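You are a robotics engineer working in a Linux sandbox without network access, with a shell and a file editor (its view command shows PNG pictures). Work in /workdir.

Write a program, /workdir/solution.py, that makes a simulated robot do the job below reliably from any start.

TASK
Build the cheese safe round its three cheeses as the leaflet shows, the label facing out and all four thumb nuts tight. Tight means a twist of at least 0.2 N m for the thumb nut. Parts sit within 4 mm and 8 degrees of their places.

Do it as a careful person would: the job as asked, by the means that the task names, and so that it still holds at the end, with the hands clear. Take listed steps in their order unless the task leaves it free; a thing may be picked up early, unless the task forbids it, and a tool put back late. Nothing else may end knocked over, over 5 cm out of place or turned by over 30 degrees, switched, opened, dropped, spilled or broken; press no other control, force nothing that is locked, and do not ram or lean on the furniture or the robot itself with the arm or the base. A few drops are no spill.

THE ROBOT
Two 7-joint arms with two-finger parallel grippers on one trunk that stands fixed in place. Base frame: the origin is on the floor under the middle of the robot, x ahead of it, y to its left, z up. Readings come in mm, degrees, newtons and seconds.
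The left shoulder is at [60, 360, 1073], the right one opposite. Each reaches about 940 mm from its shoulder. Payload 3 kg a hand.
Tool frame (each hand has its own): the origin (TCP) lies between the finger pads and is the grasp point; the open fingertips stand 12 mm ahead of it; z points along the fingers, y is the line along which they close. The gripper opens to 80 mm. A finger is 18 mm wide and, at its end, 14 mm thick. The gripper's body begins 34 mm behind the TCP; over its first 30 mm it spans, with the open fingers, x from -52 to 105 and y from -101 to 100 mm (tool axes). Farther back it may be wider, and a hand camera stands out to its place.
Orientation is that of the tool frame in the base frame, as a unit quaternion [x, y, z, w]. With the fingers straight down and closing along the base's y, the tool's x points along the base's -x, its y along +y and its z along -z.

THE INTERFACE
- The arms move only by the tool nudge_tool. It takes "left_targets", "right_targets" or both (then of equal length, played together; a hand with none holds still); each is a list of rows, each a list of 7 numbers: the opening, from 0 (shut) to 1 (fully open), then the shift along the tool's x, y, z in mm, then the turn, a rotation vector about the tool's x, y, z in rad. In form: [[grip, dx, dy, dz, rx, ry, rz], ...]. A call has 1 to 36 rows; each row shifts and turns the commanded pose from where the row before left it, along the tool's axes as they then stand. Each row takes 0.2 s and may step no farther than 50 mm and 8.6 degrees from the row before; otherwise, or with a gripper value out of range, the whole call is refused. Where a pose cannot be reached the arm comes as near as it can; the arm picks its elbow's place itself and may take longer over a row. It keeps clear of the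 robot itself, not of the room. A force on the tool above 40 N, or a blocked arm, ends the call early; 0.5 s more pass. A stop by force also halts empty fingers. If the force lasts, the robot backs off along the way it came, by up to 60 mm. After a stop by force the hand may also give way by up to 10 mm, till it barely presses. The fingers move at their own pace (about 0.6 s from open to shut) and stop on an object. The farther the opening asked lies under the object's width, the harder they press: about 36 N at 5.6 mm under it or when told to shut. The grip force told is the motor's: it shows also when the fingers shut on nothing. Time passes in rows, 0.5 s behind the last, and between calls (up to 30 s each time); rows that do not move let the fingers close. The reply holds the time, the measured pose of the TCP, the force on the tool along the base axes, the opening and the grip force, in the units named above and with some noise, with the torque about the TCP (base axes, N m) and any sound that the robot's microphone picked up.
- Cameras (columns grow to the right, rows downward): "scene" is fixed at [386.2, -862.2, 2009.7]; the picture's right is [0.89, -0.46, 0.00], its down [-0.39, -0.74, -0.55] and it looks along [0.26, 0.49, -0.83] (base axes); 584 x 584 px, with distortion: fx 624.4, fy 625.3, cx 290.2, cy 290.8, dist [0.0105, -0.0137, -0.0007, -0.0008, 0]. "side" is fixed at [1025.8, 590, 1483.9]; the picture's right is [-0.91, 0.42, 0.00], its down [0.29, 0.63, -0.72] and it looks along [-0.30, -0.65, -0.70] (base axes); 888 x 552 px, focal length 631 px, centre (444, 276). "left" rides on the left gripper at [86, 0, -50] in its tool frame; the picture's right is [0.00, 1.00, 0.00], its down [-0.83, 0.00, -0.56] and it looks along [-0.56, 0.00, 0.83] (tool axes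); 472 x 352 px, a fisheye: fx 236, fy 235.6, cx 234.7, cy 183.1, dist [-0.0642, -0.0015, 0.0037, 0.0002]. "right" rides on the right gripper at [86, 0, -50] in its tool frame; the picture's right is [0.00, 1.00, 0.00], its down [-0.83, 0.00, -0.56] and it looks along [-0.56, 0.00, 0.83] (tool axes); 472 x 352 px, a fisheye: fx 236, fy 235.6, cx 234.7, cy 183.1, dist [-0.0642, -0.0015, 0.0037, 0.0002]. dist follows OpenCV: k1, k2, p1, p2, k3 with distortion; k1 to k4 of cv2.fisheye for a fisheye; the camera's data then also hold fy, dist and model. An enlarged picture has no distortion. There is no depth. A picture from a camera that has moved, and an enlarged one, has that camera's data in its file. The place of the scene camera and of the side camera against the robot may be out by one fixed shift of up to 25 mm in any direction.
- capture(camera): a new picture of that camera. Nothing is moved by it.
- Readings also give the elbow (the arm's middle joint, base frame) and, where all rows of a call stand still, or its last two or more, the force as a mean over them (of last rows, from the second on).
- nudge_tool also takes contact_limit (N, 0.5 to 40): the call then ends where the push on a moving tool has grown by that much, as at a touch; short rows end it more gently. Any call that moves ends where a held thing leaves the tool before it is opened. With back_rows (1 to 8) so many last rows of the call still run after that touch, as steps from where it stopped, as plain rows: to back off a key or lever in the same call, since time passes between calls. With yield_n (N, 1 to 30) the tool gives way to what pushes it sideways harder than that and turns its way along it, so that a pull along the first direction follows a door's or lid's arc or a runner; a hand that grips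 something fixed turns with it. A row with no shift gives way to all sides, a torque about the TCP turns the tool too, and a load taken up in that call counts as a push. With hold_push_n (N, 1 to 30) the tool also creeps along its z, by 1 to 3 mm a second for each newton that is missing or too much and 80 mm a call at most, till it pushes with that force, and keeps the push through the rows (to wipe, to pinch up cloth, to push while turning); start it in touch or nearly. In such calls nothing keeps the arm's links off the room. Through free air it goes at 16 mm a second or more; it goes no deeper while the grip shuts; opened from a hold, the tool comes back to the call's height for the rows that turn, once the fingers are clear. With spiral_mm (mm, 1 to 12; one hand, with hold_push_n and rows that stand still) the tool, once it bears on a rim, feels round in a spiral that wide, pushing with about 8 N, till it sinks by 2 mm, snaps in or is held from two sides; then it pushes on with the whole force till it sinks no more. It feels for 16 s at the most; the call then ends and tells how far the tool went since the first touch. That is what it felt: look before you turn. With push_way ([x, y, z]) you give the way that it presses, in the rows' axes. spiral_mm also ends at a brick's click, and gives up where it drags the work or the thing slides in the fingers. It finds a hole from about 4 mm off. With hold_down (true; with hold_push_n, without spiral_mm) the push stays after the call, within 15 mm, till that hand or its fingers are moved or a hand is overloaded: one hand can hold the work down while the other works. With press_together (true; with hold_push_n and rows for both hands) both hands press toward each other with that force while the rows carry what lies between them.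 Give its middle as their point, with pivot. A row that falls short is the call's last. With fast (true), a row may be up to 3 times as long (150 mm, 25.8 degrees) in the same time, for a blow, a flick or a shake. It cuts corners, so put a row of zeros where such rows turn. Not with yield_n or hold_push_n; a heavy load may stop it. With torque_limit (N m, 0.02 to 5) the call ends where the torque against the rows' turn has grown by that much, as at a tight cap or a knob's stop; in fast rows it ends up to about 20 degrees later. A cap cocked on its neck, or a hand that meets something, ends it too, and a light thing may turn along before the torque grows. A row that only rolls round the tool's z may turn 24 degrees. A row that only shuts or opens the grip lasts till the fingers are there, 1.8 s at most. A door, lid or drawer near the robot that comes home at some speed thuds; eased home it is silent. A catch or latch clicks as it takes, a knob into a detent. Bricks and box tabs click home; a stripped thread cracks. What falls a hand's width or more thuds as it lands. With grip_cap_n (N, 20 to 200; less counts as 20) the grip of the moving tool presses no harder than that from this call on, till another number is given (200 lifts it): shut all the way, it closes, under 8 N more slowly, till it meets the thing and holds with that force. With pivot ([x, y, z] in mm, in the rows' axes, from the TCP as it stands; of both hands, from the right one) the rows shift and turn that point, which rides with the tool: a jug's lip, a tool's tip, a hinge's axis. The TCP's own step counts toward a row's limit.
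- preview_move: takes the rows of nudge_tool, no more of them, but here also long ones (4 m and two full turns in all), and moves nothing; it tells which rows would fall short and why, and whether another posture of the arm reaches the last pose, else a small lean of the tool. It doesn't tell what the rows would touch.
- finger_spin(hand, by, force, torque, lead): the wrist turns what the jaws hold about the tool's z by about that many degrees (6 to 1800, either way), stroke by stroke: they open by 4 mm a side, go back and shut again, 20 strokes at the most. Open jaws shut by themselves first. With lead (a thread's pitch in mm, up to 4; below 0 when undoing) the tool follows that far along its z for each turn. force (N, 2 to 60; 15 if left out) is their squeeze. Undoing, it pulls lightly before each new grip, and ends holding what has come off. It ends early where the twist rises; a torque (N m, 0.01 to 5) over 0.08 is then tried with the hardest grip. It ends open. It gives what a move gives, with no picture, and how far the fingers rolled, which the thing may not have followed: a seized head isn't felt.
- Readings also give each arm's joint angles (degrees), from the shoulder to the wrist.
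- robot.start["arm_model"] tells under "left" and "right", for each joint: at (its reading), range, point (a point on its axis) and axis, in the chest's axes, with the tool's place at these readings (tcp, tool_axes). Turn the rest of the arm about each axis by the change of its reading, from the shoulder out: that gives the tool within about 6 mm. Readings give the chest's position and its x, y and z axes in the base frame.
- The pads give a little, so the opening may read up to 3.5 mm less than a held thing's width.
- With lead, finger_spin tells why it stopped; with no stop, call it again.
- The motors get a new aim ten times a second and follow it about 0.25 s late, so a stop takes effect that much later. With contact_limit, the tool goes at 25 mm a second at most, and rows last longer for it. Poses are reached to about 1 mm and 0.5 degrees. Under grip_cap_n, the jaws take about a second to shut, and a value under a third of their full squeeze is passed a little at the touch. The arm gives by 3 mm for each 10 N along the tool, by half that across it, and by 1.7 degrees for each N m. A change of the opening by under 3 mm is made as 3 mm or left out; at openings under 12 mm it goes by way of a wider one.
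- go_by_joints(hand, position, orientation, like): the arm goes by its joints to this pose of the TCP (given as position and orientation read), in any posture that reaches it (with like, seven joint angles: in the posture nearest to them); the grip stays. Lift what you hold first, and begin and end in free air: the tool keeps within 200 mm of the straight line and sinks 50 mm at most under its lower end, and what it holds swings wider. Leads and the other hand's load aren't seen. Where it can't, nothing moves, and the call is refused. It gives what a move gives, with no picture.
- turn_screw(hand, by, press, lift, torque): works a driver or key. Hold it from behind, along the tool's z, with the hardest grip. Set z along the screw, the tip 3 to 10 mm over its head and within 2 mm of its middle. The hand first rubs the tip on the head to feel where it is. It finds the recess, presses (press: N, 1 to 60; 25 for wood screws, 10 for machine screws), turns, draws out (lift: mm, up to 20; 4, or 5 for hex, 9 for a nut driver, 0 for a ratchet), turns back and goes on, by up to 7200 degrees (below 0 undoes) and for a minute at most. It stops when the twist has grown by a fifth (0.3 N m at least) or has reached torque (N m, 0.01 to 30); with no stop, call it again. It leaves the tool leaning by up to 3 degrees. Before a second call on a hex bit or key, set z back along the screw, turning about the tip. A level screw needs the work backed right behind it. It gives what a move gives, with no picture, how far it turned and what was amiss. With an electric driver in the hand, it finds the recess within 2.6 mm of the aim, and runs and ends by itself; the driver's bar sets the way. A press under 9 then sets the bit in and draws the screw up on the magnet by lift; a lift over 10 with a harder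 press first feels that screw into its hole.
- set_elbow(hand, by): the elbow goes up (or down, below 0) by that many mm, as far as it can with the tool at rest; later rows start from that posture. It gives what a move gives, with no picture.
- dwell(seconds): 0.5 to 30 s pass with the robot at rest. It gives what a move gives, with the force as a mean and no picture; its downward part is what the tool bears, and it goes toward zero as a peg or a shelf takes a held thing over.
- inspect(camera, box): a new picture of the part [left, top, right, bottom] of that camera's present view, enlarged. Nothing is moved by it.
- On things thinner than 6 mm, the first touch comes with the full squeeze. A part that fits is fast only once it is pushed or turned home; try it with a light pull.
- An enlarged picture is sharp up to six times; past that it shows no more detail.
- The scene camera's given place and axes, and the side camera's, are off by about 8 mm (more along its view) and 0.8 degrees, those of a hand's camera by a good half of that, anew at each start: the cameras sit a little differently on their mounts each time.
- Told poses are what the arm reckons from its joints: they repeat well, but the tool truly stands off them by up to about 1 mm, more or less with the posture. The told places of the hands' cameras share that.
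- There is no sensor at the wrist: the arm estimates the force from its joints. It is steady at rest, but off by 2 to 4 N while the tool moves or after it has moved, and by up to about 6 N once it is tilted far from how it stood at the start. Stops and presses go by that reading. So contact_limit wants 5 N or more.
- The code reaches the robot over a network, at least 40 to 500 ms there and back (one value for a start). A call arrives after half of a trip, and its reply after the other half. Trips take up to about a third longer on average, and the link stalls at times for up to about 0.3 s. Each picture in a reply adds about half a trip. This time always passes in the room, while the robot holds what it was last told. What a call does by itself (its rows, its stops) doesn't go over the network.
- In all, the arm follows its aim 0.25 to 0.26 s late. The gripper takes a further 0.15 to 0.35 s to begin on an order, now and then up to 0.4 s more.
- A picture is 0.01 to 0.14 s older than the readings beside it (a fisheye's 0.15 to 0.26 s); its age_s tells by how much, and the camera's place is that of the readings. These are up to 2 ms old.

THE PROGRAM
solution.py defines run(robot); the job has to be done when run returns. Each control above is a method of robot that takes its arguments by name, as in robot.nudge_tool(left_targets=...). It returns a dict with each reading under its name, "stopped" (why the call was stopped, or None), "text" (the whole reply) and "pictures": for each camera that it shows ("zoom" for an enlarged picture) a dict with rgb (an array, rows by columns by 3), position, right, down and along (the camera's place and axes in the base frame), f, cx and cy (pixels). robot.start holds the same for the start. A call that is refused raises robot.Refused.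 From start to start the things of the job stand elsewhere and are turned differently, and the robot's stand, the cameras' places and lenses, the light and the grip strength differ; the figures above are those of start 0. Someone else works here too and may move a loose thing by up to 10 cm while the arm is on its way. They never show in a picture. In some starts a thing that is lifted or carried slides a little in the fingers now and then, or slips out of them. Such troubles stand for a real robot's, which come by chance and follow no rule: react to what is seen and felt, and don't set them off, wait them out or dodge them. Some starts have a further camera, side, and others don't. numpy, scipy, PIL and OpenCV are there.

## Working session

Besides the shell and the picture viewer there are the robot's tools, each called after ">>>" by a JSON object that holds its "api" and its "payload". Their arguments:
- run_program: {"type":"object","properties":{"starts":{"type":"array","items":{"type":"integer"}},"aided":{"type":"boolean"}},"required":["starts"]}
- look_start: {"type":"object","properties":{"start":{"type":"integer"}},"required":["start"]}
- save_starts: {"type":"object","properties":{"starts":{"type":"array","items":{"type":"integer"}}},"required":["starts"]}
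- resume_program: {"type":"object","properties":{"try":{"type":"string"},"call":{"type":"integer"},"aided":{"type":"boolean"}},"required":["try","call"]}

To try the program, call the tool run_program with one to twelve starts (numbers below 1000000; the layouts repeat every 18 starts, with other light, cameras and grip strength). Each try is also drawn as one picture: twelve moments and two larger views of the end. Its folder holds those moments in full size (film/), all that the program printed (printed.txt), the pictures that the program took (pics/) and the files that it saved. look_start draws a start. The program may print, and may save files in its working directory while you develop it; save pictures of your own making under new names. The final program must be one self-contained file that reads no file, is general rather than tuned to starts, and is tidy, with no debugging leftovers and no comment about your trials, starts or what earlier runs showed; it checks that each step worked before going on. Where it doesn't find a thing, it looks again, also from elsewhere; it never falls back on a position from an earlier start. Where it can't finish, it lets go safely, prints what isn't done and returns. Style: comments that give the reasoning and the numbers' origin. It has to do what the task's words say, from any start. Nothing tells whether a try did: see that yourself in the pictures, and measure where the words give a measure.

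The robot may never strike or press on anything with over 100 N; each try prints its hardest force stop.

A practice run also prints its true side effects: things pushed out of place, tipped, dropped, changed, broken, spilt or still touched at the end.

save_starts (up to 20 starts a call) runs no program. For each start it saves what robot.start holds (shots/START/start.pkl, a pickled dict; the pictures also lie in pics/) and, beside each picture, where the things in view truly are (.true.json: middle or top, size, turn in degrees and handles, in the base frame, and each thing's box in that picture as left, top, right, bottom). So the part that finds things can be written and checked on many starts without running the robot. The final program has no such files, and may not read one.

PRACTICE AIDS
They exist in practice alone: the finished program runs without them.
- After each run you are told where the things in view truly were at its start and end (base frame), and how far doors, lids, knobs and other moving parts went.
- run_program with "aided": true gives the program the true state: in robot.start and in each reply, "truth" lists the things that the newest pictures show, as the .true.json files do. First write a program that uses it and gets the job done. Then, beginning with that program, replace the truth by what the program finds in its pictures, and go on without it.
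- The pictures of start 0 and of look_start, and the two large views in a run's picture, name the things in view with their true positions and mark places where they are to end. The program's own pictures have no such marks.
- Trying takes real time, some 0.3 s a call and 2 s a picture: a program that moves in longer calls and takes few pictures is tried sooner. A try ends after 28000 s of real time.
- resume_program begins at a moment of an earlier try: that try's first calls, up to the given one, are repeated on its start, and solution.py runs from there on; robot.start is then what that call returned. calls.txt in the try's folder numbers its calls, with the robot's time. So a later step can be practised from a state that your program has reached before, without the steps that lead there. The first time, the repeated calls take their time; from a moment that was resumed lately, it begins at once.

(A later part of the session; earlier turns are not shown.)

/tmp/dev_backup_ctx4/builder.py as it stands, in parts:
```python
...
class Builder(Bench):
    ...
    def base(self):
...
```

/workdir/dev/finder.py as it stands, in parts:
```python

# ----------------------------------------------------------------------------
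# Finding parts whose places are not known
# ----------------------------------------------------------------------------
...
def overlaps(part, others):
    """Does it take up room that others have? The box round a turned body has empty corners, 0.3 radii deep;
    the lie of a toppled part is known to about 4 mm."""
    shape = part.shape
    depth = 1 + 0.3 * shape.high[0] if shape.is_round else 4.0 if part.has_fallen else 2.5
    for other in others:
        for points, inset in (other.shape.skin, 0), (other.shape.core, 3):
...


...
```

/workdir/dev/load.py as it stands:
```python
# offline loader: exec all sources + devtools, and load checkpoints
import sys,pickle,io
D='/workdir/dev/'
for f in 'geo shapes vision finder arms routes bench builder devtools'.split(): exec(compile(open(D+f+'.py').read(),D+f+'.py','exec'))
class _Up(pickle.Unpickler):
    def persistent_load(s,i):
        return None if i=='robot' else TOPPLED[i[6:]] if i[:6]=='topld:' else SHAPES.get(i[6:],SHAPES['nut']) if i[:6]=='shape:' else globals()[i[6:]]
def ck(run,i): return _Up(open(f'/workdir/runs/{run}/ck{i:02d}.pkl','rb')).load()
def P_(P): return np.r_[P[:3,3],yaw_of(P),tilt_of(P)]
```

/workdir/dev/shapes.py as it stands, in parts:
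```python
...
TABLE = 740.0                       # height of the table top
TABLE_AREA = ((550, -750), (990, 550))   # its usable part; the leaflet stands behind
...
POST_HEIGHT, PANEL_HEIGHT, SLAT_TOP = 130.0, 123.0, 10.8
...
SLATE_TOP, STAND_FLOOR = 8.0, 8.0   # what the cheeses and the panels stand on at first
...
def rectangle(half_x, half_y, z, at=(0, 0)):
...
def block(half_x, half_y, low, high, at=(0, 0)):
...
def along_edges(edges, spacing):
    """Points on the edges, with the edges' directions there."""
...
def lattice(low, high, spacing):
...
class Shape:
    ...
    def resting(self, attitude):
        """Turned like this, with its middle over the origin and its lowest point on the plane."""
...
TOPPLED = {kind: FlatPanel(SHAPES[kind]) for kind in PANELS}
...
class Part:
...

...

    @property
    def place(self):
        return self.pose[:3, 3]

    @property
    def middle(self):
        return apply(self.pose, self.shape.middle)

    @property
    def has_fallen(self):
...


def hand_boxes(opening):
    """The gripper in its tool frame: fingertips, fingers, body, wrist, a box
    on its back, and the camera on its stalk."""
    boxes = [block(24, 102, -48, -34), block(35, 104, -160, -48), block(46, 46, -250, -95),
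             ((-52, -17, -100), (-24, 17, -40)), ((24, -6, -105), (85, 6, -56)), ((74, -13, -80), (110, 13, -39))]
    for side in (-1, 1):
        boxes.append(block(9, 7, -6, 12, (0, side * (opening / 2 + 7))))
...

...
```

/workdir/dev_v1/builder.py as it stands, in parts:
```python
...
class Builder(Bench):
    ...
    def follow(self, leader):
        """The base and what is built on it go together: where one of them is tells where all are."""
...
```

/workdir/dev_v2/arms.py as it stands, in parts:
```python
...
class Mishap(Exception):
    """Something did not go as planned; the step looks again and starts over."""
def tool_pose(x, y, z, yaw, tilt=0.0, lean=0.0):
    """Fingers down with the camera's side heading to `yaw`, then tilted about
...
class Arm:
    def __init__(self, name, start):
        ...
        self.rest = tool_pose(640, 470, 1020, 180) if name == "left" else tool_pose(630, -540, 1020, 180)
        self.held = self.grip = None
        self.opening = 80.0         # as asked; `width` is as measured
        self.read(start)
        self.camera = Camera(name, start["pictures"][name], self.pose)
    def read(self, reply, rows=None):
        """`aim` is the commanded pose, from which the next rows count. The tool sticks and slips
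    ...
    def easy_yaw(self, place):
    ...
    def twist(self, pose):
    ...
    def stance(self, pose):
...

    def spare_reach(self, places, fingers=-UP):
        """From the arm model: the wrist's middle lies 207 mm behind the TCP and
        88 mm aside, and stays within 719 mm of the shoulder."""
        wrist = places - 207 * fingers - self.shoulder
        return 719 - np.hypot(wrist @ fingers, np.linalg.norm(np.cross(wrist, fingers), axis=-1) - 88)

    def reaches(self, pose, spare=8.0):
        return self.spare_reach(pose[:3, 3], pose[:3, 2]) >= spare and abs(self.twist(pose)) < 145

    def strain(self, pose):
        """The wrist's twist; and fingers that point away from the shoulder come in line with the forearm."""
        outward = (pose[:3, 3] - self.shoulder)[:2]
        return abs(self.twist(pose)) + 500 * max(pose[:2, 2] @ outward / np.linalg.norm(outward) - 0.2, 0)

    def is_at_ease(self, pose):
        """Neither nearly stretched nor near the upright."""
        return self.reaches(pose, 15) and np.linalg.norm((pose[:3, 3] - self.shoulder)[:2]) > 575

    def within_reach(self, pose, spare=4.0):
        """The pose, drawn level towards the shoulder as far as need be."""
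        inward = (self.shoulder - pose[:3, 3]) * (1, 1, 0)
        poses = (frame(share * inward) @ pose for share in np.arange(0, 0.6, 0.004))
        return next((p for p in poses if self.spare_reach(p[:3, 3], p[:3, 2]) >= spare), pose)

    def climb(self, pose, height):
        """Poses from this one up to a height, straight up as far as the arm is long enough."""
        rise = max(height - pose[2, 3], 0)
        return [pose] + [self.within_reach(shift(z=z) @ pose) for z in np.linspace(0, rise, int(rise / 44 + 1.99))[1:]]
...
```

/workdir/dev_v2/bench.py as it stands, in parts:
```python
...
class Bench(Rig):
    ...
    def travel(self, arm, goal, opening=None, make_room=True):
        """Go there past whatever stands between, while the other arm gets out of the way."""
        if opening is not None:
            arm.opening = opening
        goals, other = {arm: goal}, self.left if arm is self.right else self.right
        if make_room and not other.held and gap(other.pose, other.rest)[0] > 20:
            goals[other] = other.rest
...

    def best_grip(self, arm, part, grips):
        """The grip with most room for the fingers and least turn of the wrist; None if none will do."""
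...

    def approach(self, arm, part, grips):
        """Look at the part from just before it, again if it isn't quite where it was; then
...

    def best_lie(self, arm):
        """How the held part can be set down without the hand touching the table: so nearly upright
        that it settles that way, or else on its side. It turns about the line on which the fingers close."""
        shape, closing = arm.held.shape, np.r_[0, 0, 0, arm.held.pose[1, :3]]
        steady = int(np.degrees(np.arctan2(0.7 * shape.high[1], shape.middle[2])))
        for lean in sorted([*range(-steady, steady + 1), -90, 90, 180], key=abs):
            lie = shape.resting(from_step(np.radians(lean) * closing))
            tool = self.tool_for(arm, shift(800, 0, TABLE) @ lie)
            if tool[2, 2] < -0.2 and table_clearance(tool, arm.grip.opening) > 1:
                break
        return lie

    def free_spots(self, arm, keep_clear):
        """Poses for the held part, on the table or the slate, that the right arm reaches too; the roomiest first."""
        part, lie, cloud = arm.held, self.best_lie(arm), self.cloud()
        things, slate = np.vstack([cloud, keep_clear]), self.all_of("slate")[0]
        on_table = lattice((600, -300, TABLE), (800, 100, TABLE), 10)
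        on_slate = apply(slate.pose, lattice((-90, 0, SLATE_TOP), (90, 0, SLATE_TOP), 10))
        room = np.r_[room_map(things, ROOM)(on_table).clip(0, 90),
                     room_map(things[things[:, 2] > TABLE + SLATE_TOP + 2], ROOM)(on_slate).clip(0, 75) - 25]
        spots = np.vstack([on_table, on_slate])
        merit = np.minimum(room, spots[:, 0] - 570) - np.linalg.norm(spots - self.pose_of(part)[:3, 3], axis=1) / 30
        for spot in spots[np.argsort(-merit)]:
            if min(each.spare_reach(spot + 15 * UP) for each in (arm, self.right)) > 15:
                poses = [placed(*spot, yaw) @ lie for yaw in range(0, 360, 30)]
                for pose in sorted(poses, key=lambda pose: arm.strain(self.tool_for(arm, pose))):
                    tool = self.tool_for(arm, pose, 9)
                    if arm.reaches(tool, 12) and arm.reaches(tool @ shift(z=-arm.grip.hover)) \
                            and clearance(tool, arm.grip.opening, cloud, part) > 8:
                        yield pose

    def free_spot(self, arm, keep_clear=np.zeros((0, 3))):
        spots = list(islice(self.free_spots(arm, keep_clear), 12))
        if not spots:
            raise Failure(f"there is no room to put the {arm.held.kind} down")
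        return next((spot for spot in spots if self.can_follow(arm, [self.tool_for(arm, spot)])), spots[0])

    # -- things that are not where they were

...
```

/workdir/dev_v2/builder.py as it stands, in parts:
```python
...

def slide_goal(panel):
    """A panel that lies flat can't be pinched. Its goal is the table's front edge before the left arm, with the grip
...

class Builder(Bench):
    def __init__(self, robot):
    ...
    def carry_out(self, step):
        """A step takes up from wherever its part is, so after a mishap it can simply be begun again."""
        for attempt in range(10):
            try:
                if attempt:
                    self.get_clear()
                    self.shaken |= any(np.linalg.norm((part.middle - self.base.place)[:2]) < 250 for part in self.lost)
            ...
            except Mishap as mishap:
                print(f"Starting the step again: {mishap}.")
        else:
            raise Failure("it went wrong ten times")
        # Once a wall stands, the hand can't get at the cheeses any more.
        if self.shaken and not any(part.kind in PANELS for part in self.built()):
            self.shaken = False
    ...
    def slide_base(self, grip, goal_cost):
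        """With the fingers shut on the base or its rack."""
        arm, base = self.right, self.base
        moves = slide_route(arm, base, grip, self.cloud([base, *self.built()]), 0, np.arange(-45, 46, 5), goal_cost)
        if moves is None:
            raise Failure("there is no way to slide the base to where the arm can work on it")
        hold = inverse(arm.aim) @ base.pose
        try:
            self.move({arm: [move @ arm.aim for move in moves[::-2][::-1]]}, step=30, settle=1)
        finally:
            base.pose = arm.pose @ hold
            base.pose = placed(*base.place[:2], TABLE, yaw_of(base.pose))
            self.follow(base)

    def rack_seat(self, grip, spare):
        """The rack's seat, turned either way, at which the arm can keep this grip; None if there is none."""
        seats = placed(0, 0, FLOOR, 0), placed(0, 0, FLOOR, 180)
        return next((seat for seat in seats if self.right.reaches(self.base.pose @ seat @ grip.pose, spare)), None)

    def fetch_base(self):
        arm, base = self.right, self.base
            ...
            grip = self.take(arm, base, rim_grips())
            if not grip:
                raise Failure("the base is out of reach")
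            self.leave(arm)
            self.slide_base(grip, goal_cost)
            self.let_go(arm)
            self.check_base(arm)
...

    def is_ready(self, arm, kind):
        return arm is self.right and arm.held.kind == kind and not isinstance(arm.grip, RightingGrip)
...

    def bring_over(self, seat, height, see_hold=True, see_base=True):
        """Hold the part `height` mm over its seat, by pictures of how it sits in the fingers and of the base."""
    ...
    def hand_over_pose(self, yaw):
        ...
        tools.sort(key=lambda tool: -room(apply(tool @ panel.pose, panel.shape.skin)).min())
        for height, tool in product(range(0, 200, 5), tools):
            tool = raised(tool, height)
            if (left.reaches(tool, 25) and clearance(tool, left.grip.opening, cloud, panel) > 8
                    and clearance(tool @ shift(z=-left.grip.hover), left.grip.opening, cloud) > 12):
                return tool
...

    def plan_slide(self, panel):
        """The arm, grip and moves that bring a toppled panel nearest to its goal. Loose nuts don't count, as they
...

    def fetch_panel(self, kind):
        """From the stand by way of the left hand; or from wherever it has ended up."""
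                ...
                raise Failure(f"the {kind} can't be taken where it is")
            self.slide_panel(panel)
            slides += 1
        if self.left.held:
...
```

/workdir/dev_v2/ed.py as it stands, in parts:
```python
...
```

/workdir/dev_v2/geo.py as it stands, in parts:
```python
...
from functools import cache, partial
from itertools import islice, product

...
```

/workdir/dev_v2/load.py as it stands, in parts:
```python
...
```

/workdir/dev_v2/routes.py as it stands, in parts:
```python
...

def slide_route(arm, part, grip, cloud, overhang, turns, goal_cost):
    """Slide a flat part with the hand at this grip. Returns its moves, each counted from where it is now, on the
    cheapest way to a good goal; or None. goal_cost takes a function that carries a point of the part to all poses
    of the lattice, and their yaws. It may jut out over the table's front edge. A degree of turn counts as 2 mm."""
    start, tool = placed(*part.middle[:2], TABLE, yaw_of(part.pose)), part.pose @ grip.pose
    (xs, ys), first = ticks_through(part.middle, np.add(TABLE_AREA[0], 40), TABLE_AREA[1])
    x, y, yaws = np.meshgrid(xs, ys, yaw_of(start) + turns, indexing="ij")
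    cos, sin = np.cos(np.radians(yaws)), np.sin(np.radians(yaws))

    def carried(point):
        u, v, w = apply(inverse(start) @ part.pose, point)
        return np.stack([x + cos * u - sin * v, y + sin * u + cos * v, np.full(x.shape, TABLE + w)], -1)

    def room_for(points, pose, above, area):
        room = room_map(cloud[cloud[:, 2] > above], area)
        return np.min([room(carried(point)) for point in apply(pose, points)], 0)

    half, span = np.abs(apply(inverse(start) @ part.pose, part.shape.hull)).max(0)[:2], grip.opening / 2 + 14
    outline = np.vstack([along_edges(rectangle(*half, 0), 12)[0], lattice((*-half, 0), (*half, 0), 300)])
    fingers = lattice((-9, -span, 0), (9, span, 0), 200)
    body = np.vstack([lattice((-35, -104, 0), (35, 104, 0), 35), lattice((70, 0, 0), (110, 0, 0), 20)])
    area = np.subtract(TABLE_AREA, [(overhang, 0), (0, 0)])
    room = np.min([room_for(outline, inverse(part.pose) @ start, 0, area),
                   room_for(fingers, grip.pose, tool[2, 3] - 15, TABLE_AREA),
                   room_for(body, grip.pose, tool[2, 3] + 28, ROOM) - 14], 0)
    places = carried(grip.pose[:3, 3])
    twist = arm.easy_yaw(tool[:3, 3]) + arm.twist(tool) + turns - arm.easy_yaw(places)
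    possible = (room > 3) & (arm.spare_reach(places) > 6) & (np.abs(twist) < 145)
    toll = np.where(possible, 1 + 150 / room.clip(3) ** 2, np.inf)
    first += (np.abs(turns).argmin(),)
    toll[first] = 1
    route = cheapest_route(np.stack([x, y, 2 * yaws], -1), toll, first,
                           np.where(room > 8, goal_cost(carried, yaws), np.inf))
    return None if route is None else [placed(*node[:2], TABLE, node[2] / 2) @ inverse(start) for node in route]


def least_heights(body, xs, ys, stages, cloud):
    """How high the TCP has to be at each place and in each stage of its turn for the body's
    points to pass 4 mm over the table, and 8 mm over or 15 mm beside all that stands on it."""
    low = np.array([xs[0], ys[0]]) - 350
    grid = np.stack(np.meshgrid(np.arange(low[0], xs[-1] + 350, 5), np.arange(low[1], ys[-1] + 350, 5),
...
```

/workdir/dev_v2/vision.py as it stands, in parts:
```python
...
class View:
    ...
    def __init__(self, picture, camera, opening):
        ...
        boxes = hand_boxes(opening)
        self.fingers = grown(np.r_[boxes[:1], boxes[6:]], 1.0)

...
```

```bash
cd /workdir; cat dev/lg; awk -F'[][ ]' '$2>=1984 && $2<=2018' runs/017_start30/log.txt | grep -v "make_out wide" | cut -c1-200 | head -40
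```

```text
#!/bin/bash
# lg RUN from to [width]
awk "/===== $2 /{p=1} /===== $3 /{p=0} p" /workdir/runs/$1/log.txt | grep '^\[' | sed 's/{.contact_limit.: \([0-9]*\).0}/CL\1/; s/stopped nudge_tool.*as was asked.*/STOP/; s/ M\[[^]]*\]//g; s/  */ /g' | cut -c1-${4:-150}
[1984 3884]   make_out close long panel sup 0.68 middle [ 802.42 -148.85  743.43] yaw 90 tilt 90 up [-0.  1.  0.]
[1985 3894] play r14 [662.8    1.1  799.6  240.    -0.04   0.16] w38.5 g0.1 F[-1.6  0.5  0.4] M[-0.06 -0.12 -0.1 ]  
[1986 3894]   fit nut  sup 0.93 d [ 2.08  1.13  0.12  0.   -0.   -0.  ] at [663.9    2.05 739.99   0.     0.  ]
[1987 3896] play r1 [664.1    2.2  775.8  240.     0.02   0.26] w38.5 g0.1 F[-1.4  0.7  0.6] M[-0.14 -0.19  0.01]  
[1988 3898] play r6 [663.7    1.8  754.2  240.    -0.04   0.16] w38.5 g0.1 F[-0.7 -1.  -0.3] M[ 0.09 -0.18  0.1 ] {'contact_limit': 7.0} 
[1989 3900] play r1 [664.     1.7  754.5  240.     0.14  -0.21] w24.2 g26.0 F[-2.1 -0.8 -1.8] M[ 0.1  -0.39  0.06]  
[1990 3901] play r1 [664.3    2.   768.9  240.1    0.24  -0.27] w24.2 g26.0 F[-2.3  0.  -3. ] M[-0.06 -0.28  0.04]  
[1992 3905] play r13 [ 618.8  -105.3   782.2   240.      0.04   -0.16] w24.2 g25.4 F[-1.1  0.8 -1. ] M[-0.07 -0.1  -0.04]  
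[1993 3905]   hold nut sup 0.79 d(tool) [ 0.   -0.05 -0.19  0.   -0.    0.  ] at [-0.29 -0.05 14.32  0.   -0.14  0.  ]
[1994 3907] play r1 [ 620.1  -105.3   767.1   240.     -0.03    0.41] w24.2 g26.4 F[-2.1  1.2 -1.8] M[-0.21 -0.24  0.07]  
[1995 3909] stopped nudge_tool stopped in row 4 (right hand): the force on the tool changed by as much as was asked; the commanded pose now l
[1995 3909] play r4 [ 619.8  -105.4   762.5   240.      0.04   -0.16] w24.2 g25.8 F[-3.5  0.7  1.5] M[-0.11 -0.36 -0.01] {'contact_limit': 7.0} 
[1996 3910] play r1 [ 619.9  -105.4   762.6   240.      0.04   -0.16] w38.3 g0.0 F[-3.4  0.6  1.6] M[-0.11 -0.34 -0.01]  
[1997 3912] play r3 [ 619.2  -105.2   807.2   239.84   -0.02   -0.26] w38.3 g0.1 F[-2.7  1.1 -0.1] M[-0.11 -0.32 -0.01]  
[1998 3912]   fit nut  sup 0.97 d [-0.19  0.74  0.14 -0.    0.   -0.  ] at [ 620.64 -105.38  748.   -120.      0.  ]
[1999 3917] play r17 [ 748.   -149.3   778.7   360.46   -0.      0.  ] w60.3 g0.0 F[-1.2  1.3 -0.9] M[-0.25 -0.09  0.  ]  
[2000 3919] play r4 [ 748.2  -148.3   764.6   360.34    0.11   -0.  ] w60.3 g0.1 F[-2.9 -0.1  1.4] M[-0.06 -0.39  0.01] {'contact_limit': 7.0} 
[2001 3922] stopped nudge_tool stopped in row 11 (right hand): the force on the tool changed by as much as was asked; the commanded pose now 
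[2001 3922] play r18 [ 747.9  -148.1   758.7   360.34   -0.      0.  ] w60.3 g0.1 F[-1.6  0.6 -0.7] M[-0.11 -0.26 -0.07] {'contact_limit': 7.0} 
[2003 3934] play r45 [790.4  -81.7  758.8  189.87  -0.58  -0.06] w60.5 g1.0 F[ 2.  -3.3 10.6] M[ 0.22 -0.03  0.  ] {'hold_push_n': 10} 
[2004 3935] play r2 [787.2  -81.6  791.4  189.87   0.01   0.11] w60.3 g0.0 F[-2.7  1.3  0.6] M[-0.1  -0.33 -0.02]  
[2005 3936] play l2 [ 639.5   470.3  1019.5   180.11    0.23    0.11] w19.4 g0.0 F[ 1.6 -2.1 -2.7] M[-0.09  0.08  0.03] r2 [787.1  -81.4  791.   189.87  -0.1    0.12] w60.3 g0.1 F[-1.7  2.3  1.1] M[-0
[2006 3939] play r7 [ 695.2   -63.2  1009.8   146.9    -0.36    0.01] w80.1 g0.0 F[-2.1  1.2  0.9] M[-0.18 -0.28 -0.01]  
[2008 3943] play r14 [ 716.9  -135.1  1009.3   247.      0.03   -0.16] w80.1 g0.1 F[-3.8  0.9 -2.3] M[-0.12 -0.39  0.05]  
[2010 3948] play r14 [ 785.6  -101.3  1008.8   346.45   -0.34   -0.04] w80.1 g0.1 F[-3.6  1.2 -1.1] M[-0.16 -0.51  0.05]  
[2012 3954] play r4 [ 794.8  -113.8   893.8   345.86    0.07    0.36] w80.1 g0.1 F[-3.8  0.8 -0.4] M[-0.18 -0.44  0.06]  
[2014 3958] play r14 [ 725.8  -146.    895.3   245.6    -0.03    0.16] w80.1 g0.0 F[-2.6  0.1 -0.3] M[-0.04 -0.22  0.02]  
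[2016 3963] play r14 [704.2  -72.6  895.1  145.56  -0.     0.  ] w80.1 g0.0 F[-2.8  0.  -0.5] M[-0.08 -0.28  0.04]  
[2017 3963]   make_out close long panel sup 0.61 middle [ 746.4  -100.95  742.93] yaw 114 tilt 90 up [ 0.  1. -0.]
[2018 3996] play r7 [ 549.   -210.3  1039.8   137.8     0.02    0.26] w80.1 g0.1 F[-1.6  0.4 -1. ] M[ 0.03 -0.07 -0.01]  
```

```bash
cd /workdir; cat > /tmp/e2.py <<'EOF'
exec(open('/workdir/dev/ed.py').read())
cut('arms.py','    def spare_reach(self','    def is_at_ease(self','''    def spare_reach(self, places, fingers=-UP):
        """From the arm model: the wrist's middle lies 207 mm behind the TCP and
        88 mm aside, and stays within 719 mm of the shoulder."""
        wrist = places - 207 * fingers - self.shoulder
        return 719 - np.hypot((wrist * fingers).sum(-1), np.linalg.norm(np.cross(wrist, fingers), axis=-1) - 88)

    def reaches(self, pose, spare=8.0):
        return self.spare_reach(pose[:3, 3], pose[:3, 2]) >= spare and abs(self.twist(pose)) < 145

    def bend(self, places, fingers):
        """By how many degrees the fingers stay steeper than the forearm, with the elbow upright; a turn to the side
        counts for a third. In line with the forearm, the wrist flips over. From the arm model: the upper arm is
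        327 long, the forearm 393, and its axis dips 12 degrees more than its chord."""
        outward = (places - self.shoulder) * (1, 1, 0)
        outward /= np.linalg.norm(outward, axis=-1, keepdims=True)
        ahead, aside = (fingers * outward).sum(-1), np.cross(fingers, outward)[..., 2]
        span = np.minimum(719 - self.spare_reach(places, fingers), 719)
        drop = self.shoulder[2] - places[..., 2] + 207 * fingers[..., 2] + 88 * ahead
        dip = np.arcsin(drop / span) + np.arccos((span ** 2 + 393 ** 2 - 327 ** 2) / (2 * 393 * span)) + np.radians(12)
        return np.degrees(-ahead * np.sin(dip) - fingers[..., 2] * np.cos(dip) + np.abs(aside) / 3)

    def strain(self, pose):
        """How awkward a pose is: by the wrist's twist, its want of bend, and what has gone wrong there before."""
        misses = sum(distance < 25 and angle < 20 for distance, angle in (gap(pose, miss) for miss in self.misses))
        return abs(self.twist(pose)) + 10 * max(25 - self.bend(pose[:3, 3], pose[:3, 2]), 0) + 1000 * misses

''')
sub('arms.py',[("        self.held = self.grip = None\n","        self.held = self.grip = None\n        self.bound_for, self.misses = self.rest, []     # its latest goal, and those after which something went wrong\n")])
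EOF
python3 /tmp/e2.py; cat > /tmp/tb.py <<'EOF'
exec(open('/workdir/dev/load.py').read())
for run in ('017_start37','017_start32','017_start33','017_start29'):
    R=load_record('/workdir/runs/'+run); st=decoded(R[0][2]); arms=[Arm(h,st) for h in('left','right')]; last={}
    for i,(n,kw,r) in enumerate(R):
        if isinstance(r,str) or 'left_position' not in r: continue
        for a in arms:
            a.read(r); p=a.pose
            if (p[2,2]>-.95 or i%150==0) and (a.name not in last or gap(last[a.name],p)[0]>90) and abs(a.joints[2])<35:
                last[a.name]=p; print(run[-2:],i,a.name[0],a.stance(p).round(),'bend %.0f'%a.bend(p[:3,3],p[:3,2]),'j3,5,6',a.joints[2],a.joints[4:6])
EOF
python3 /tmp/tb.py | awk 'NR%2==0' | head -50
```

```text
37 0 r [ 571. -234. 1030.  180.   -0.    0.] bend 47 j3,5,6 6.0 [0.1, 55.0]
37 300 r [ 747. -291.  921.  276.   -0.    0.] bend 46 j3,5,6 22.4 [-15.4, 54.7]
32 0 l [ 547.  174. 1034.  180.   -0.   -0.] bend 47 j3,5,6 5.8 [0.3, 55.3]
32 142 r [ 749. -186. 1110.  119.   45.   -0.] bend 54 j3,5,6 -29.1 [61.5, 112.7]
32 283 r [ 797. -255.  880.  300.   75.   -0.] bend 9 j3,5,6 -27.6 [-64.8, 60.3]
32 450 r [ 573. -398. 1051.  225.   -0.    0.] bend 48 j3,5,6 15.2 [1.5, 57.6]
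33 0 r [ 535. -265. 1081.  180.    0.   -0.] bend 50 j3,5,6 5.3 [1.2, 61.6]
33 150 r [626. -90. 764. 269.   0.  -0.] bend 30 j3,5,6 15.8 [-20.0, 33.0]
29 0 l [ 537.  268. 1049.  180.   -0.   -0.] bend 48 j3,5,6 4.7 [0.9, 56.7]
29 150 l [668. 235. 886. 121.   0.  -0.] bend 39 j3,5,6 16.3 [-10.9, 43.2]
```

```bash
cd /workdir; sed -i 's/(p\[2,2\]>-.95 or i%150==0)/p[2,2]>-.95/; s/ and abs(a.joints\[2\])<35/ and (a.name=="right" or a.joints[2]>-60)/' /tmp/tb.py; python3 /tmp/tb.py | head -70
```

```text
37 377 r [ 764. -200.  776.  358.   50.    1.] bend -26 j3,5,6 -10.0 [-142.3, 9.8]
32 142 r [ 749. -186. 1110.  119.   45.   -0.] bend 54 j3,5,6 -29.1 [61.5, 112.7]
32 143 r [ 748. -187.  808.  120.   45.   -0.] bend 52 j3,5,6 -29.9 [65.6, 92.1]
32 283 r [ 797. -255.  880.  300.   75.   -0.] bend 9 j3,5,6 -27.6 [-64.8, 60.3]
33 185 r [691. -99. 792. 279.  45.  -0.] bend 49 j3,5,6 -4.0 [-38.4, 74.6]
33 193 r [ 749. -217.  872.  120.  -45.    0.] bend 28 j3,5,6 -55.5 [-0.1, 37.1]
33 342 r [592. -56. 800. 352.  50.  -1.] bend -20 j3,5,6 26.4 [-117.3, 45.0]
33 350 r [761. -94. 882. 270. -35.  -0.] bend 37 j3,5,6 52.5 [-13.6, 43.2]
29 206 r [546. 137. 800. 224. -60.  -0.] bend -41 j3,5,6 -71.6 [163.7, 38.5]
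```

```bash
cd /workdir; cat > /tmp/e3.py <<'EOF'
exec(open('/workdir/dev/ed.py').read())
# ---- arms
cut('arms.py','    def strain(self, pose):','    def is_at_ease(self','''    def want_of_bend(self, pose):
        return max(25 - self.bend(pose[:3, 3], pose[:3, 2]), 0)

    def misses_at(self, pose):
        return sum(distance < 25 and angle < 20 for distance, angle in (gap(pose, miss) for miss in self.misses))

''')
# ---- shapes
sub('shapes.py',[('''    """The gripper in its tool frame: fingertips, fingers, body, wrist, a box
    on its back, and the camera on its stalk."""
    boxes = [block(24, 102, -48, -34), block(35, 104, -160, -48), block(46, 46, -250, -95),
             ((-52, -17, -100), (-24, 17, -40)), ((24, -6, -105), (85, 6, -56)), ((74, -13, -80), (110, 13, -39))]
''','''    """The gripper in its tool frame: body, flange, the wrist on whichever side it may be, a box
    on the body's back, the camera on its stalk; last, three boxes for each finger."""
    boxes = [block(24, 102, -48, -34), block(35, 104, -160, -48), block(46, 46, -170, -95), block(110, 110, -290, -170),
             ((-52, -17, -100), (-24, 17, -40)), ((24, -6, -105), (85, 6, -56)), ((74, -13, -80), (110, 13, -39))]
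'''),
('''    @property
    def has_fallen(self):
        return tilt_of(self.pose) > 45
''','''    @property
    def has_fallen(self):
        return tilt_of(self.pose) > 45

    def footprint(self):
        """A level frame on the table under its middle, and its half lengths in that frame."""
        level = placed(*self.middle[:2], TABLE, yaw_of(self.pose))
        return level, np.abs(apply(inverse(level) @ self.pose, self.shape.hull)).max(0)[:2]
''')])
sub('vision.py',[('boxes[6:]','boxes[-6:]')])
# ---- routes
cut('routes.py','def slide_route(','def least_heights(','''def slide_route(arm, part, grip, cloud, overhang, turns, goal_cost):
    """Slide a flat part with the hand at this grip. Returns its moves, each counted from where it is now, on the
    cheapest way to a good goal; or None. goal_cost takes a function that carries a point of the part to all poses
    of the lattice, and their yaws. It may jut out over the table's front edge. A degree of turn counts as 2 mm."""
    (start, half), tool = part.footprint(), part.pose @ grip.pose
    (xs, ys), first = ticks_through(part.middle, np.add(TABLE_AREA[0], 40), TABLE_AREA[1])
    x, y, yaws = np.meshgrid(xs, ys, yaw_of(start) + turns, indexing="ij")
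    cos, sin = np.cos(np.radians(yaws)), np.sin(np.radians(yaws))

    def carried(point):
        u, v, w = apply(inverse(start) @ part.pose, point)
        return np.stack([x + cos * u - sin * v, y + sin * u + cos * v, np.full(x.shape, TABLE + w)], -1)

    def room_for(points, pose, above, area):
        room = room_map(cloud[cloud[:, 2] > above], area)
        return np.min([room(carried(point)) for point in apply(pose, points)], 0)

    outline = np.vstack([along_edges(rectangle(*half, 0), 12)[0], lattice((*-half, 0), (*half, 0), 300)])
    own_room = room_for(outline, inverse(part.pose) @ start, 0, np.subtract(TABLE_AREA, [(overhang, 0), (0, 0)]))
    # It may have come to rest against something, so for its first 30 mm it may brush along that.
    leaving = np.hypot(x - start[0, 3], y - start[1, 3]) + 2 * np.abs(turns) < 31
    span = grip.opening / 2 + 14
    fingers = lattice((-9, -span, 0), (9, span, 0), 200)
    body = np.vstack([lattice((-35, -104, -34), (35, 104, -34), 35), lattice((-52, 0, -40), (110, 0, -40), 27),
                      lattice((0, -104, -150), (0, 104, -150), 35)])
    room = np.min([np.where(leaving, own_room.clip(3.1), own_room),
                   room_for(fingers, grip.pose, tool[2, 3] - 15, TABLE_AREA),
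                   room_for(body, grip.pose, apply(tool, body)[:, 2].min() - 6, ROOM) - 14], 0)
    places = carried(grip.pose[:3, 3])
    pointing = carried(apply(grip.pose, UP)) - places
    twist = arm.easy_yaw(tool[:3, 3]) + arm.twist(tool) + turns - arm.easy_yaw(places)
    possible = (room > 3) & (arm.spare_reach(places, pointing) > 6) & (arm.bend(places, pointing) > 0) & (np.abs(twist) < 145)
    toll = np.where(possible, 1 + 150 / room.clip(3) ** 2, np.inf)
    first += (np.abs(turns).argmin(),)
    toll[first] = 1
    route = cheapest_route(np.stack([x, y, 2 * yaws], -1), toll, first,
                           np.where(room > 6, goal_cost(carried, yaws), np.inf))
    return None if route is None else [placed(*node[:2], TABLE, node[2] / 2) @ inverse(start) for node in route]


''')
sub('arms.py',[("span = np.minimum(719 - self.spare_reach(places, fingers), 719)","span = np.clip(719 - self.spare_reach(places, fingers), 300, 719)")])
# ---- bench
sub('bench.py',[('''        if opening is not None:
            arm.opening = opening
        goals,''','''        if opening is not None:
            arm.opening = opening
        arm.bound_for = goal
        goals,'''),
])
cut('bench.py','    def best_grip(self','    def approach(self','''    def rate_grips(self, arm, part, grips):
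        """The cost of the best grip, and that grip or None. It has most room for the
        fingers and least turn of the wrist, and hasn't gone wrong before."""
        cloud, best, least = self.cloud([part]), None, np.inf
        for grip in grips:
            tool = part.pose @ grip.pose
            if grip.drawback < least and arm.reaches(tool) and table_clearance(tool, grip.opening) > 1:
                way_in = [tool @ shift(z=-back) for back in np.linspace(grip.hover, 0, 3)]
                room = min(clearance(pose, grip.opening, cloud) for pose in way_in)
                cost = grip.drawback + 40 / max(room, 0.1) + abs(arm.twist(tool)) / 90 + 3 * arm.misses_at(way_in[0]) ** 2
                if room > 1.5 and cost < least:
                    best, least = grip, cost
        return least, best

    def best_grip(self, arm, part, grips):
        return self.rate_grips(arm, part, grips)[1]

''')
cut('bench.py','    def best_lie(self','    def free_spot(self','''    def best_lie(self, arm):
        """How the held part can be set down without the hand touching the table, turned about the line on which
        the fingers close: as nearly upright as can be. A round part rolls to rest from any lean; a tall one
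        must lean so little that it settles upright, or else lie."""
        shape, closing = arm.held.shape, np.r_[0, 0, 0, arm.held.pose[1, :3]]
        steady = int(np.degrees(np.arctan2(0.7 * shape.high[1], shape.middle[2])))
        leans = range(-180, 180, 5) if shape.is_round else [*range(-steady, steady + 1), -90, 90]
        for lean in sorted(leans, key=abs):
            lie = shape.resting(from_step(np.radians(lean) * closing))
            tool = self.tool_for(arm, shift(800, 0, TABLE) @ lie)
            if tool[2, 2] < -0.2 and table_clearance(tool, arm.grip.opening) > 1:
                return lie
        raise Failure(f"the {arm.held.kind} can't be set down as it is held")

    def free_spots(self, arm, keep_clear):
        """Poses for the held part, on the table or the slate, that the right arm reaches too; the roomiest
        first. A part that is going to lie is stood up best from there if its top points to the left."""
        def awkwardness(pose):
            tool = self.tool_for(arm, pose)
            return abs(arm.twist(tool)) + 10 * arm.want_of_bend(tool) - 300 * pose[1, 2] * (tilt_of(pose) > 45)

        part, lie, cloud = arm.held, self.best_lie(arm), self.cloud()
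        things, slate = np.vstack([cloud, keep_clear]), self.all_of("slate")[0]
        on_table = lattice((600, -300, TABLE), (800, 100, TABLE), 10)
        on_slate = apply(slate.pose, lattice((-90, 0, SLATE_TOP), (90, 0, SLATE_TOP), 10))
        room = np.r_[room_map(things, ROOM)(on_table).clip(0, 90),
                     room_map(things[things[:, 2] > TABLE + SLATE_TOP + 2], ROOM)(on_slate).clip(0, 75) - 25]
        spots = np.vstack([on_table, on_slate])
        merit = np.minimum(room, spots[:, 0] - 570) - np.linalg.norm(spots - self.pose_of(part)[:3, 3], axis=1) / 30
        for spot in spots[np.argsort(-merit)]:
            if min(each.spare_reach(spot + 15 * UP) for each in (arm, self.right)) > 15:
                for pose in sorted((placed(*spot, yaw) @ lie for yaw in range(0, 360, 30)), key=awkwardness):
                    tool = self.tool_for(arm, pose, 9)
                    if (arm.reaches(tool, 12) and arm.reaches(tool @ shift(z=-arm.grip.hover)) and arm.want_of_bend(tool) < 20
                            and not arm.misses_at(tool) and clearance(tool, arm.grip.opening, cloud, part) > 8):
                        yield pose

''')
EOF
python3 /tmp/e3.py; grep -n "strain\|RightingGrip\|righting" dev/*.py | grep -v "^dev/x"
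```

```text
dev/builder.py:67:class RightingGrip(Grip):
dev/builder.py:71:def righting_grips(part):
dev/builder.py:82:    return [RightingGrip(turn("z", about) @ tool_pose(0, 0, height, yaw, tilt) @ shift(z=-short), width,
dev/builder.py:301:        return arm is self.right and arm.held.kind == kind and not isinstance(arm.grip, RightingGrip)
dev/builder.py:313:            choices = ((arm, part, righting_grips(part) if part.has_fallen else grips)
```

```bash
cd /workdir; cat > /tmp/e4.py <<'EOF'
exec(open('/workdir/dev/ed.py').read())
cut('builder.py','class RightingGrip(Grip):','''# ----------------------------------------------------------------------------
# The job''','''class Makeshift(Grip):
    """Only good for standing a part up, or for bringing it nearer."""


def handy(arm, part, grips):
    """Those grips with which the hand comes from above, keeps its wrist bent and stays clear of the part itself."""
    return [grip for grip in grips for tool in [part.pose @ grip.pose]
            if tool[2, 2] < -0.3 and arm.reaches(tool) and arm.want_of_bend(tool) < 20
            and clearance(grip.pose, grip.opening, part.shape.skin) > 1]


def makeshift_grips(part):
    """For a post, nut or cheese that has toppled or stands too far off: the fingers close level and across its
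    axis, and stop short of the table. At 40 degrees to that axis, the hand can both take it lying and stand it up."""
    if part.kind in CHEESE_HOLDS:
        height, width = CHEESE_HOLDS[part.kind]
        heights, short, shut = [height], 3, width - 3.5
    elif part.kind in ("post", "nut"):
        heights, width, short, shut = ([118, 108, 65], 26, 5, 0) if part.kind == "post" else ([6], 25, 7, 0)
    else:
        return []
    up = part.pose[2, :3]
    level = np.degrees(np.arctan2(up[1], up[0])) + 90
    if part.shape.is_round:
        abouts = range(0, 180, 30) if abs(up[2]) > 0.95 else [level]
    else:
        abouts = [90 * round(level / 90)] if part.has_fallen else [0, 90]
    # Either end of a post may serve as its top.
    ends = [np.eye(4)] + [shift(z=POST_HEIGHT) @ turn("y", 180)] * (part.shape is TOPPLED["post"])
    grips = []
    for tilt, about, yaw, height, end in product(range(-175, 185, 10), abouts, (90, 270), heights, ends):
        pose = turn("z", about) @ tool_pose(0, 0, height, yaw, tilt) @ shift(z=-short)
        grips.append(Makeshift(end @ pose, width, 0.7 * width + 8, hover=0.7 * width + 33, settled=pose, shut=shut,
                               drawback=abs(abs(tilt) - 40) / 2 + (heights[0] - height) / 3))
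    return sorted(grips, key=lambda grip: grip.drawback)


def pressing_grips(part):
    """The tips of the wide open fingers on a part that lies flat: across a panel's two rails, or along a rim; where
    it is lowest, if it is propped up. For each place and turn of the hand, a list of tilts, which reach farther."""
    if part.has_fallen:
        face = shift(z=PANEL_HEIGHT / 2) @ turn("x", -90 * np.sign(part.pose[2, 1])) @ shift(z=3)
        half, spots = (part.shape.high[0], PANEL_HEIGHT / 2), [face @ turn("z", 90)]
    else:
        face, half, spots = shift(z=part.shape.top), part.shape.boxes[0, 1, :2], []
    for quarter in range(4):
        along, out = half[quarter % 2], half[1 - quarter % 2]
        spots += [face @ turn("z", 90 * quarter) @ shift(x, out - 10)
                  for x in ((0, along - 56, 56 - along) if along > 80 else (0,))]
    spots = [part.pose @ spot for spot in spots]
    lowest = min(spot[2, 3] for spot in spots)
    return [[Grip(inverse(part.pose) @ tool_pose(*spot[:3, 3], yaw_of(spot) + yaw, tilt) @ shift(z=-18), 67, 0,
                  drawback=abs(tilt)) for tilt in (0, 20, -20, 35, -35)]
            for spot in spots if spot[2, 3] < lowest + 7 for yaw in (90, 270)]


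''')
cut('builder.py','def slide_goal(panel):','class Builder(Bench):','''def edge_goal(panel):
    """A panel that lies flat can't be pinched. Its goal is the table's front edge before the left arm, with the grip
    at a top corner 35 mm out in the air. If it is propped up, it first goes 70 mm downhill, off its prop."""
    slope = panel.pose[:2, 1] * np.sign(panel.pose[2, 1])
    if np.linalg.norm(slope) > np.sin(np.radians(7)):
        aim = panel.middle[:2] + 70 * slope / np.linalg.norm(slope)
        return lambda carried, yaws: 20 * (np.linalg.norm(carried(panel.shape.middle)[..., :2] - aim, axis=-1) - 8).clip(0)
    grip = min(corner_grips(panel), key=lambda grip: grip.drawback - (panel.pose @ grip.pose)[2, 1])
    fingers = (panel.pose @ grip.pose)[:3, 2]
    heading = np.degrees(np.arctan2(fingers[1], fingers[0])) - yaw_of(panel.pose)

    def goal_cost(carried, yaws):
        x, y, _ = np.moveaxis(carried(grip.pose[:3, 3]), -1, 0)
        misses = np.abs(x - TABLE_AREA[0][0] + 35) - 6, np.abs(y - 210) - 210, np.abs(wrap(yaws + heading)) - 15
        return 20 * np.clip(misses, 0, None).sum(0)

    return goal_cost


def reach_goal(arm, grips):
    """Any place where the arm has 35 mm to spare at one of these grips."""
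    def goal_cost(carried, yaws):
        return 20 * (35 - np.max([arm.spare_reach(carried(grip.pose[:3, 3])) for grip in grips], 0)).clip(0)

    return goal_cost


''')
sub('builder.py',[
('''        for attempt in range(10):
            try:
                if attempt:
''','''        for attempt in range(8):
            try:
                if attempt:
'''),
('''                print(f"Starting the step again: {mishap}.")
        else:
            raise Failure("it went wrong ten times")''','''                print(f"Starting the step again: {mishap}.")
                for arm in self.arms:
                    arm.misses.append(arm.bound_for)
        else:
            raise Failure("it went wrong eight times")'''),
('''        arm, base = self.right, self.base

        def goal_cost(carried, yaws):
            spare = np.max([arm.spare_reach(carried(grip.pose[:3, 3])) for grip in rack_grips()], 0)
            return np.where(spare > 35, 0, np.inf)

        for _ in range(3):
            if any(self.rack_seat(grip, 20) is not None for grip in rack_grips()):
                return
            grip = self.take(arm, base, rim_grips())
            if not grip:
                raise Failure("the base is out of reach")
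            self.leave(arm)
            self.slide_base(grip, goal_cost)
            self.let_go(arm)
            self.check_base(arm)
        raise Failure("the base doesn't come along")
''','''        arm, base = self.right, self.base
        for _ in range(6):
            if any(self.rack_seat(grip, 20) is not None for grip in rack_grips()):
                return
            grip = self.take(arm, base, rim_grips())
            if grip:
                self.leave(arm)
                self.slide_base(grip, reach_goal(arm, rack_grips()))
                self.let_go(arm)
                self.check_base(arm)
            else:
                self.drag(base, reach_goal(arm, rim_grips()))
        raise Failure("the base doesn't come along")
'''),
('''        if not grip:
            raise Failure("the rack's bar is out of reach")
        self.leave(arm)
        self.follow(rack)''','''        if not grip:
            self.drag(self.base, reach_goal(arm, rack_grips()))
            raise Mishap("the rack's bar was out of reach")
        self.leave(arm)
        self.follow(rack)'''),
('''            self.slide_panel(panel)
''','''            self.drag(panel, edge_goal(panel))
'''),
('''        for height, tool in product(range(0, 200, 5), tools):
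            tool = raised(tool, height)
            if (left.reaches(tool, 25) and clearance(tool, left.grip.opening, cloud, panel) > 8
''','''        for height, tool in product(range(0, 200, 5), tools):
            tool = raised(tool, height)
            if (left.reaches(tool, 25) and not left.misses_at(tool) and clearance(tool, left.grip.opening, cloud, panel) > 8
'''),
])
cut('builder.py','    def plan_slide(self','    def fetch_panel(self','')
cut('builder.py','    def is_ready(self','    def bring_over(self','''    def plan_drag(self, part, goal_cost):
        """The arm, grip and moves that bring a flat part nearest to its goal. Loose nuts don't count, as they
        can be moved, nor does what it already lies on."""
        level, half = part.footprint()
        cloud = self.cloud([part, *self.loose("nut")])
        cloud = cloud[(np.abs(apply(inverse(level), cloud))[:, :2] > half + 8).any(1)]
        overhang, turns = (75, np.arange(-180, 181, 10)) if part.has_fallen else (0, np.arange(-30, 31, 10))
        best, least = None, goal_cost(partial(apply, part.pose), yaw_of(part.pose)) + 200
        for grips, arm in product(pressing_grips(part), self.arms):
            grip = least > 0 and self.best_grip(arm, part, handy(arm, part, grips))
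            moves = grip and slide_route(arm, part, grip, cloud, overhang, turns, goal_cost)
            if moves and len(moves) > 1:
                end = moves[-1] @ part.pose
                cost = goal_cost(partial(apply, end), yaw_of(end))
                if cost < least:
                    best, least = (arm, grip, moves), cost
        if best is None:
            raise Failure(f"the {part.kind} can be neither taken nor slid where it is")
        return best

    def drag(self, part, goal_cost):
        """The pads grip wood better than the table does, so a flat part follows fingertips that press on it."""
        arm, grip, moves = self.plan_drag(part, goal_cost)
        swept = np.vstack([apply(move @ part.pose, part.shape.skin) for move in moves])
        for nut in self.loose("nut"):
            for mover in self.right, self.left:
                if room_map(swept, ROOM)(nut.place) < 30 and self.take(mover, nut, nut_grips()):
                    self.lift(mover, 15)
                    self.put_down(mover, self.free_spot(mover, swept))
                    break
        tool = part.pose @ grip.pose
        self.take_posture(arm)
        self.travel(arm, arm.within_reach(raised(tool, 20)), grip.opening)
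        self.lost.append(part)
        if not self.feel(arm, raised(tool, 3)):
            self.feel(arm, raised(tool, -14), step=1.0)
        hold = inverse(arm.pose) @ part.pose
        self.play({arm: arm.rows([move @ arm.aim for move in moves], 15, 5)},
                  hold_push_n=15, push_way=(-arm.aim[2, :3]).tolist())
        part.pose = arm.pose @ hold
        self.play({arm: arm.rows([arm.within_reach(raised(arm.aim, 40))], 20)})
        self.get_clear()
        self.find_lost()

    def way_to_take(self, kind, grips):
        """An arm, a loose part and its grips, or None. What has toppled comes first, as it may be in the way."""
        def makeshifts(parts):
            for part in parts:
                yield min(((arm, part, handy(arm, part, makeshift_grips(part))) for arm in self.arms),
                          key=lambda choice: self.rate_grips(*choice)[0])

        parts = sorted(self.loose(kind), key=lambda part: np.linalg.norm(part.place - self.base.place))
        standing = [part for part in parts if not part.has_fallen]
        choices = chain(makeshifts(part for part in parts if part.has_fallen),
                        product((self.right, self.left), standing, [grips]), makeshifts(standing))
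        return next((choice for choice in choices if self.best_grip(*choice)), None)

    def fetch(self, kind, grips):
        """Get a part of this kind into the right hand, and clear of what bore it. The left hand
        passes on, over the table, what lies too far; what has toppled is stood up first."""
        for _ in range(8):
            for arm in self.arms:
                if arm.held and (arm is self.left or arm.held.kind != kind or isinstance(arm.grip, Makeshift)):
                    self.put_down(arm, self.free_spot(arm))
            if self.right.held:
                return self.right.held
            choice = self.way_to_take(kind, grips)
            if choice:
                arm, part, _ = choice
                self.take_posture(arm)
                if self.take(*choice):
                    if self.on_base(part):
                        self.withdraw(arm)
                    self.lift(arm, 24 if kind == "post" else 15)    # over the nuts, and the slate
            elif kind in ("roof", "rack"):
                self.drag(self.all_of(kind)[0], reach_goal(self.right, grips))
            else:
                raise Failure(f"no {kind} can be taken where it is")
        raise Failure(f"no {kind} came to hand")

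''')
sub('geo.py',[('import islice, product','import chain, islice, product')])
sub('finder.py',[('''    the lie of a toppled part is known to about 4 mm."""
    shape = part.shape
    depth = 1 + 0.3 * shape.high[0] if shape.is_round else 4.0 if part.has_fallen else 2.5
''','''    the lie of a part that has toppled or is propped up is known to about 4 mm."""
    shape = part.shape
    depth = 1 + 0.3 * shape.high[0] if shape.is_round else 4.0 if tilt_of(part.pose) > 3 else 2.5
''')])
EOF
python3 /tmp/e4.py; sed -i 's/RightingGrip/Makeshift/' dev/x5.py; awk -F'[][ ]' '$2>=66 && $2<=100' runs/017_start36/log.txt | cut -c1-170 | head -50
```

```text
[66 129] play r1 [ 601.   -530.2   779.3   177.36    0.11    0.12] w7.4 g41.1 F[-1.2  1.8 -0.8] M[-0.19 -0.29 -0.33]  
[66 129] INJECT rack right 13 27
[67 133] play r16 [ 790.6  -319.1   807.7   179.43    0.     -0.23] w23.4 g0.1 F[ 1.7  2.4 -1.2] M[-0.15  0.12 -0.24]  
[68 135] play r1 [ 790.6  -319.3   807.7   179.43    0.     -0.23] w0.0 g30.1 F[ 1.7  2.4 -1.3] M[-0.13  0.12 -0.23]  
[68 135] PRINT Starting the step again: the held thing left the tool (injected).
[69 136] play l2 [ 639.3   469.4  1020.1   180.11   -0.11   -0.11] w80.0 g0.0 F[ 0.9  0.3 -1.2] M[ 0.09  0.13 -0.01] r2 [ 790.6  -319.3   807.7   179.43    0.     -0.23] 
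[70 138] play r1 [ 790.6  -319.3   807.7   179.43    0.     -0.23] w21.0 g0.0 F[ 1.7  2.3 -1.4] M[-0.14  0.1  -0.23]  
[71 139] play r3 [ 790.5  -320.    877.8   179.43    0.     -0.23] w21.0 g0.0 F[-0.9  1.3 -2.7] M[-0.1  -0.01 -0.13]  
[72 142] play r7 [ 767.2  -201.2  1009.7   134.46   -0.11   -0.04] w79.5 g0.1 F[ 0.3  0.2 -1.4] M[ 0.02 -0.04 -0.24]  
[74 146] play r14 [ 774.1  -278.4  1010.    234.62    0.21    0.15] w79.5 g0.1 F[-1.   4.4 -1.3] M[-0.54 -0.15 -0.18]  
[76 150] play r14 [ 826.4  -262.   1009.8   334.46   -0.09   -0.14] w79.5 g0.0 F[ 0.6  2.2 -2.4] M[-0.21  0.13 -0.19]  
[77 150]   make_out wide rack sup 0.00 middle [ 797.62 -278.37  754.  ] yaw 88 tilt 0 up [0. 0. 1.]
[77 150]   make_out wide rack sup 0.48 middle [ 796.76 -265.95  773.55] yaw -95 tilt 0 up [ 0. -0.  1.]
[78 168] play r4 [ 841.2  -289.1   923.    332.46   -0.05    0.22] w79.5 g0.0 F[ 1.2  1.4 -1.2] M[-0.2   0.09 -0.2 ]  
[80 172] play r14 [ 765.3  -305.6   903.7   232.21    0.05    0.1 ] w79.5 g0.0 F[ 0.7  1.3 -0.3] M[-0.11  0.1   0.01]  
[82 177] play r16 [ 763.3  -228.7   904.    132.1     0.31    0.14] w79.5 g0.0 F[-1.2  1.5 -2.5] M[-0.13 -0.38 -0.05]  
[83 177]   make_out close rack sup 0.48 middle [ 794.77 -272.3   919.99] yaw -100 tilt 0 up [-0. -0.  1.]
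[83 177]   make_out wide rack sup 0.37 middle [ 802.08 -203.26  773.55] yaw 86 tilt 0 up [ 0. -0.  1.]
[83 177]   make_out wide rack sup 0.20 middle [ 751.09 -267.6   919.95] yaw 111 tilt 0 up [0. 0. 1.]
[83 177]   make_out wide rack sup 0.00 middle [ 842.62 -281.37  754.  ] yaw 76 tilt 0 up [0. 0. 1.]
[83 177]   make_out wide rack sup 0.19 middle [ 837.14 -269.71  920.04] yaw 89 tilt 0 up [-0. -0.  1.]
[83 177]   make_out wide rack sup 0.20 middle [ 751.87 -263.27  920.18] yaw 111 tilt 0 up [ 0. -0.  1.]
[83 177]   make_out wide rack sup 0.19 middle [ 845.09 -187.23  919.99] yaw 97 tilt 0 up [-0. -0.  1.]
[83 177]   make_out wide rack sup 0.20 middle [ 759.35 -207.1   920.02] yaw 115 tilt 0 up [-0. -0.  1.]
[83 177]   make_out wide rack sup 0.34 middle [ 794.24 -349.75  754.39] yaw 86 tilt 0 up [ 0. -0.  1.]
[83 177]   make_out wide rack sup 0.31 middle [ 809.12 -337.06  767.34] yaw 86 tilt 0 up [-0. -0.  1.]
[83 177]   make_out wide rack sup 0.22 middle [ 713.09 -151.82  919.89] yaw 111 tilt 0 up [0. 0. 1.]
[83 177]   make_out wide rack sup 0.20 middle [ 756.24 -198.51  919.9 ] yaw 117 tilt 0 up [ 0. -0.  1.]
[83 177]   make_out wide rack sup 0.13 middle [ 858.12 -259.28  919.82] yaw 57 tilt 0 up [0. 0. 1.]
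[83 177]   make_out wide rack sup 0.19 middle [ 766.55 -187.33  898.11] yaw 117 tilt 0 up [0. 0. 1.]
[83 177]   make_out wide rack sup 0.22 middle [ 751.34 -336.72  920.22] yaw 85 tilt 0 up [-0. -0.  1.]
[84 210] play l8 [ 590.3   249.8  1080.3   180.23   -0.11   -0.11] w80.0 g0.1 F[ 0.  -0.5 -1.1] M[ 0.23  0.01 -0.02] r8 [ 610.1  -259.5  1079.7   180.11   -0.     -0.  ] 
[87 214] play l9 [ 659.    -19.8  1019.2   180.11   -0.11   -0.11] w80.0 g0.0 F[ 1.2 -0.9 -1.5] M[ 0.15  0.11 -0.11] r11 [ 739.4  -330.2  1009.8   109.95    0.16   -0.03]
[90 219] play l14 [ 720.     89.4  1009.2    89.84   -0.      0.16] w80.0 g0.0 F[ 2.1 -0.7 -0.7] M[0.2  0.18 0.02] r11 [ 680.   -480.   1010.1   180.     -0.23    0.11] w
[93 224] play l8 [ 721.1   329.5  1009.6   109.7    -0.29    0.22] w80.0 g0.0 F[ 1.8 -0.1 -0.6] M[0.1  0.37 0.  ] r14 [ 760.   -330.3  1010.2   269.68    0.24   -0.08] w7
[95 224]   make_out wide rack sup 0.46 middle [ 798.14 -255.82  774.24] yaw 88 tilt 14 up [ 0.25 -0.01  0.97]
[96 234] play r9 [ 835.9  -279.2   944.5   333.07    0.03   -0.11] w79.5 g0.1 F[0.2 0.8 0.2] M[ 0.2  -0.23 -0.22] l10 [ 639.9   469.7  1020.7   180.23    0.23    0.11] w8
[98 238] play r14 [ 768.2  -295.6   903.5   233.23   -0.1     0.05] w79.5 g0.0 F[ 3.9  2.3 -2.1] M[-0.05  0.38 -0.19]  
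[100 243] play r15 [ 763.8  -219.    944.    133.08    0.16    0.2 ] w79.5 g0.0 F[ 1.9 -0.1 -3.1] M[-0.15  0.01 -0.17]  
```

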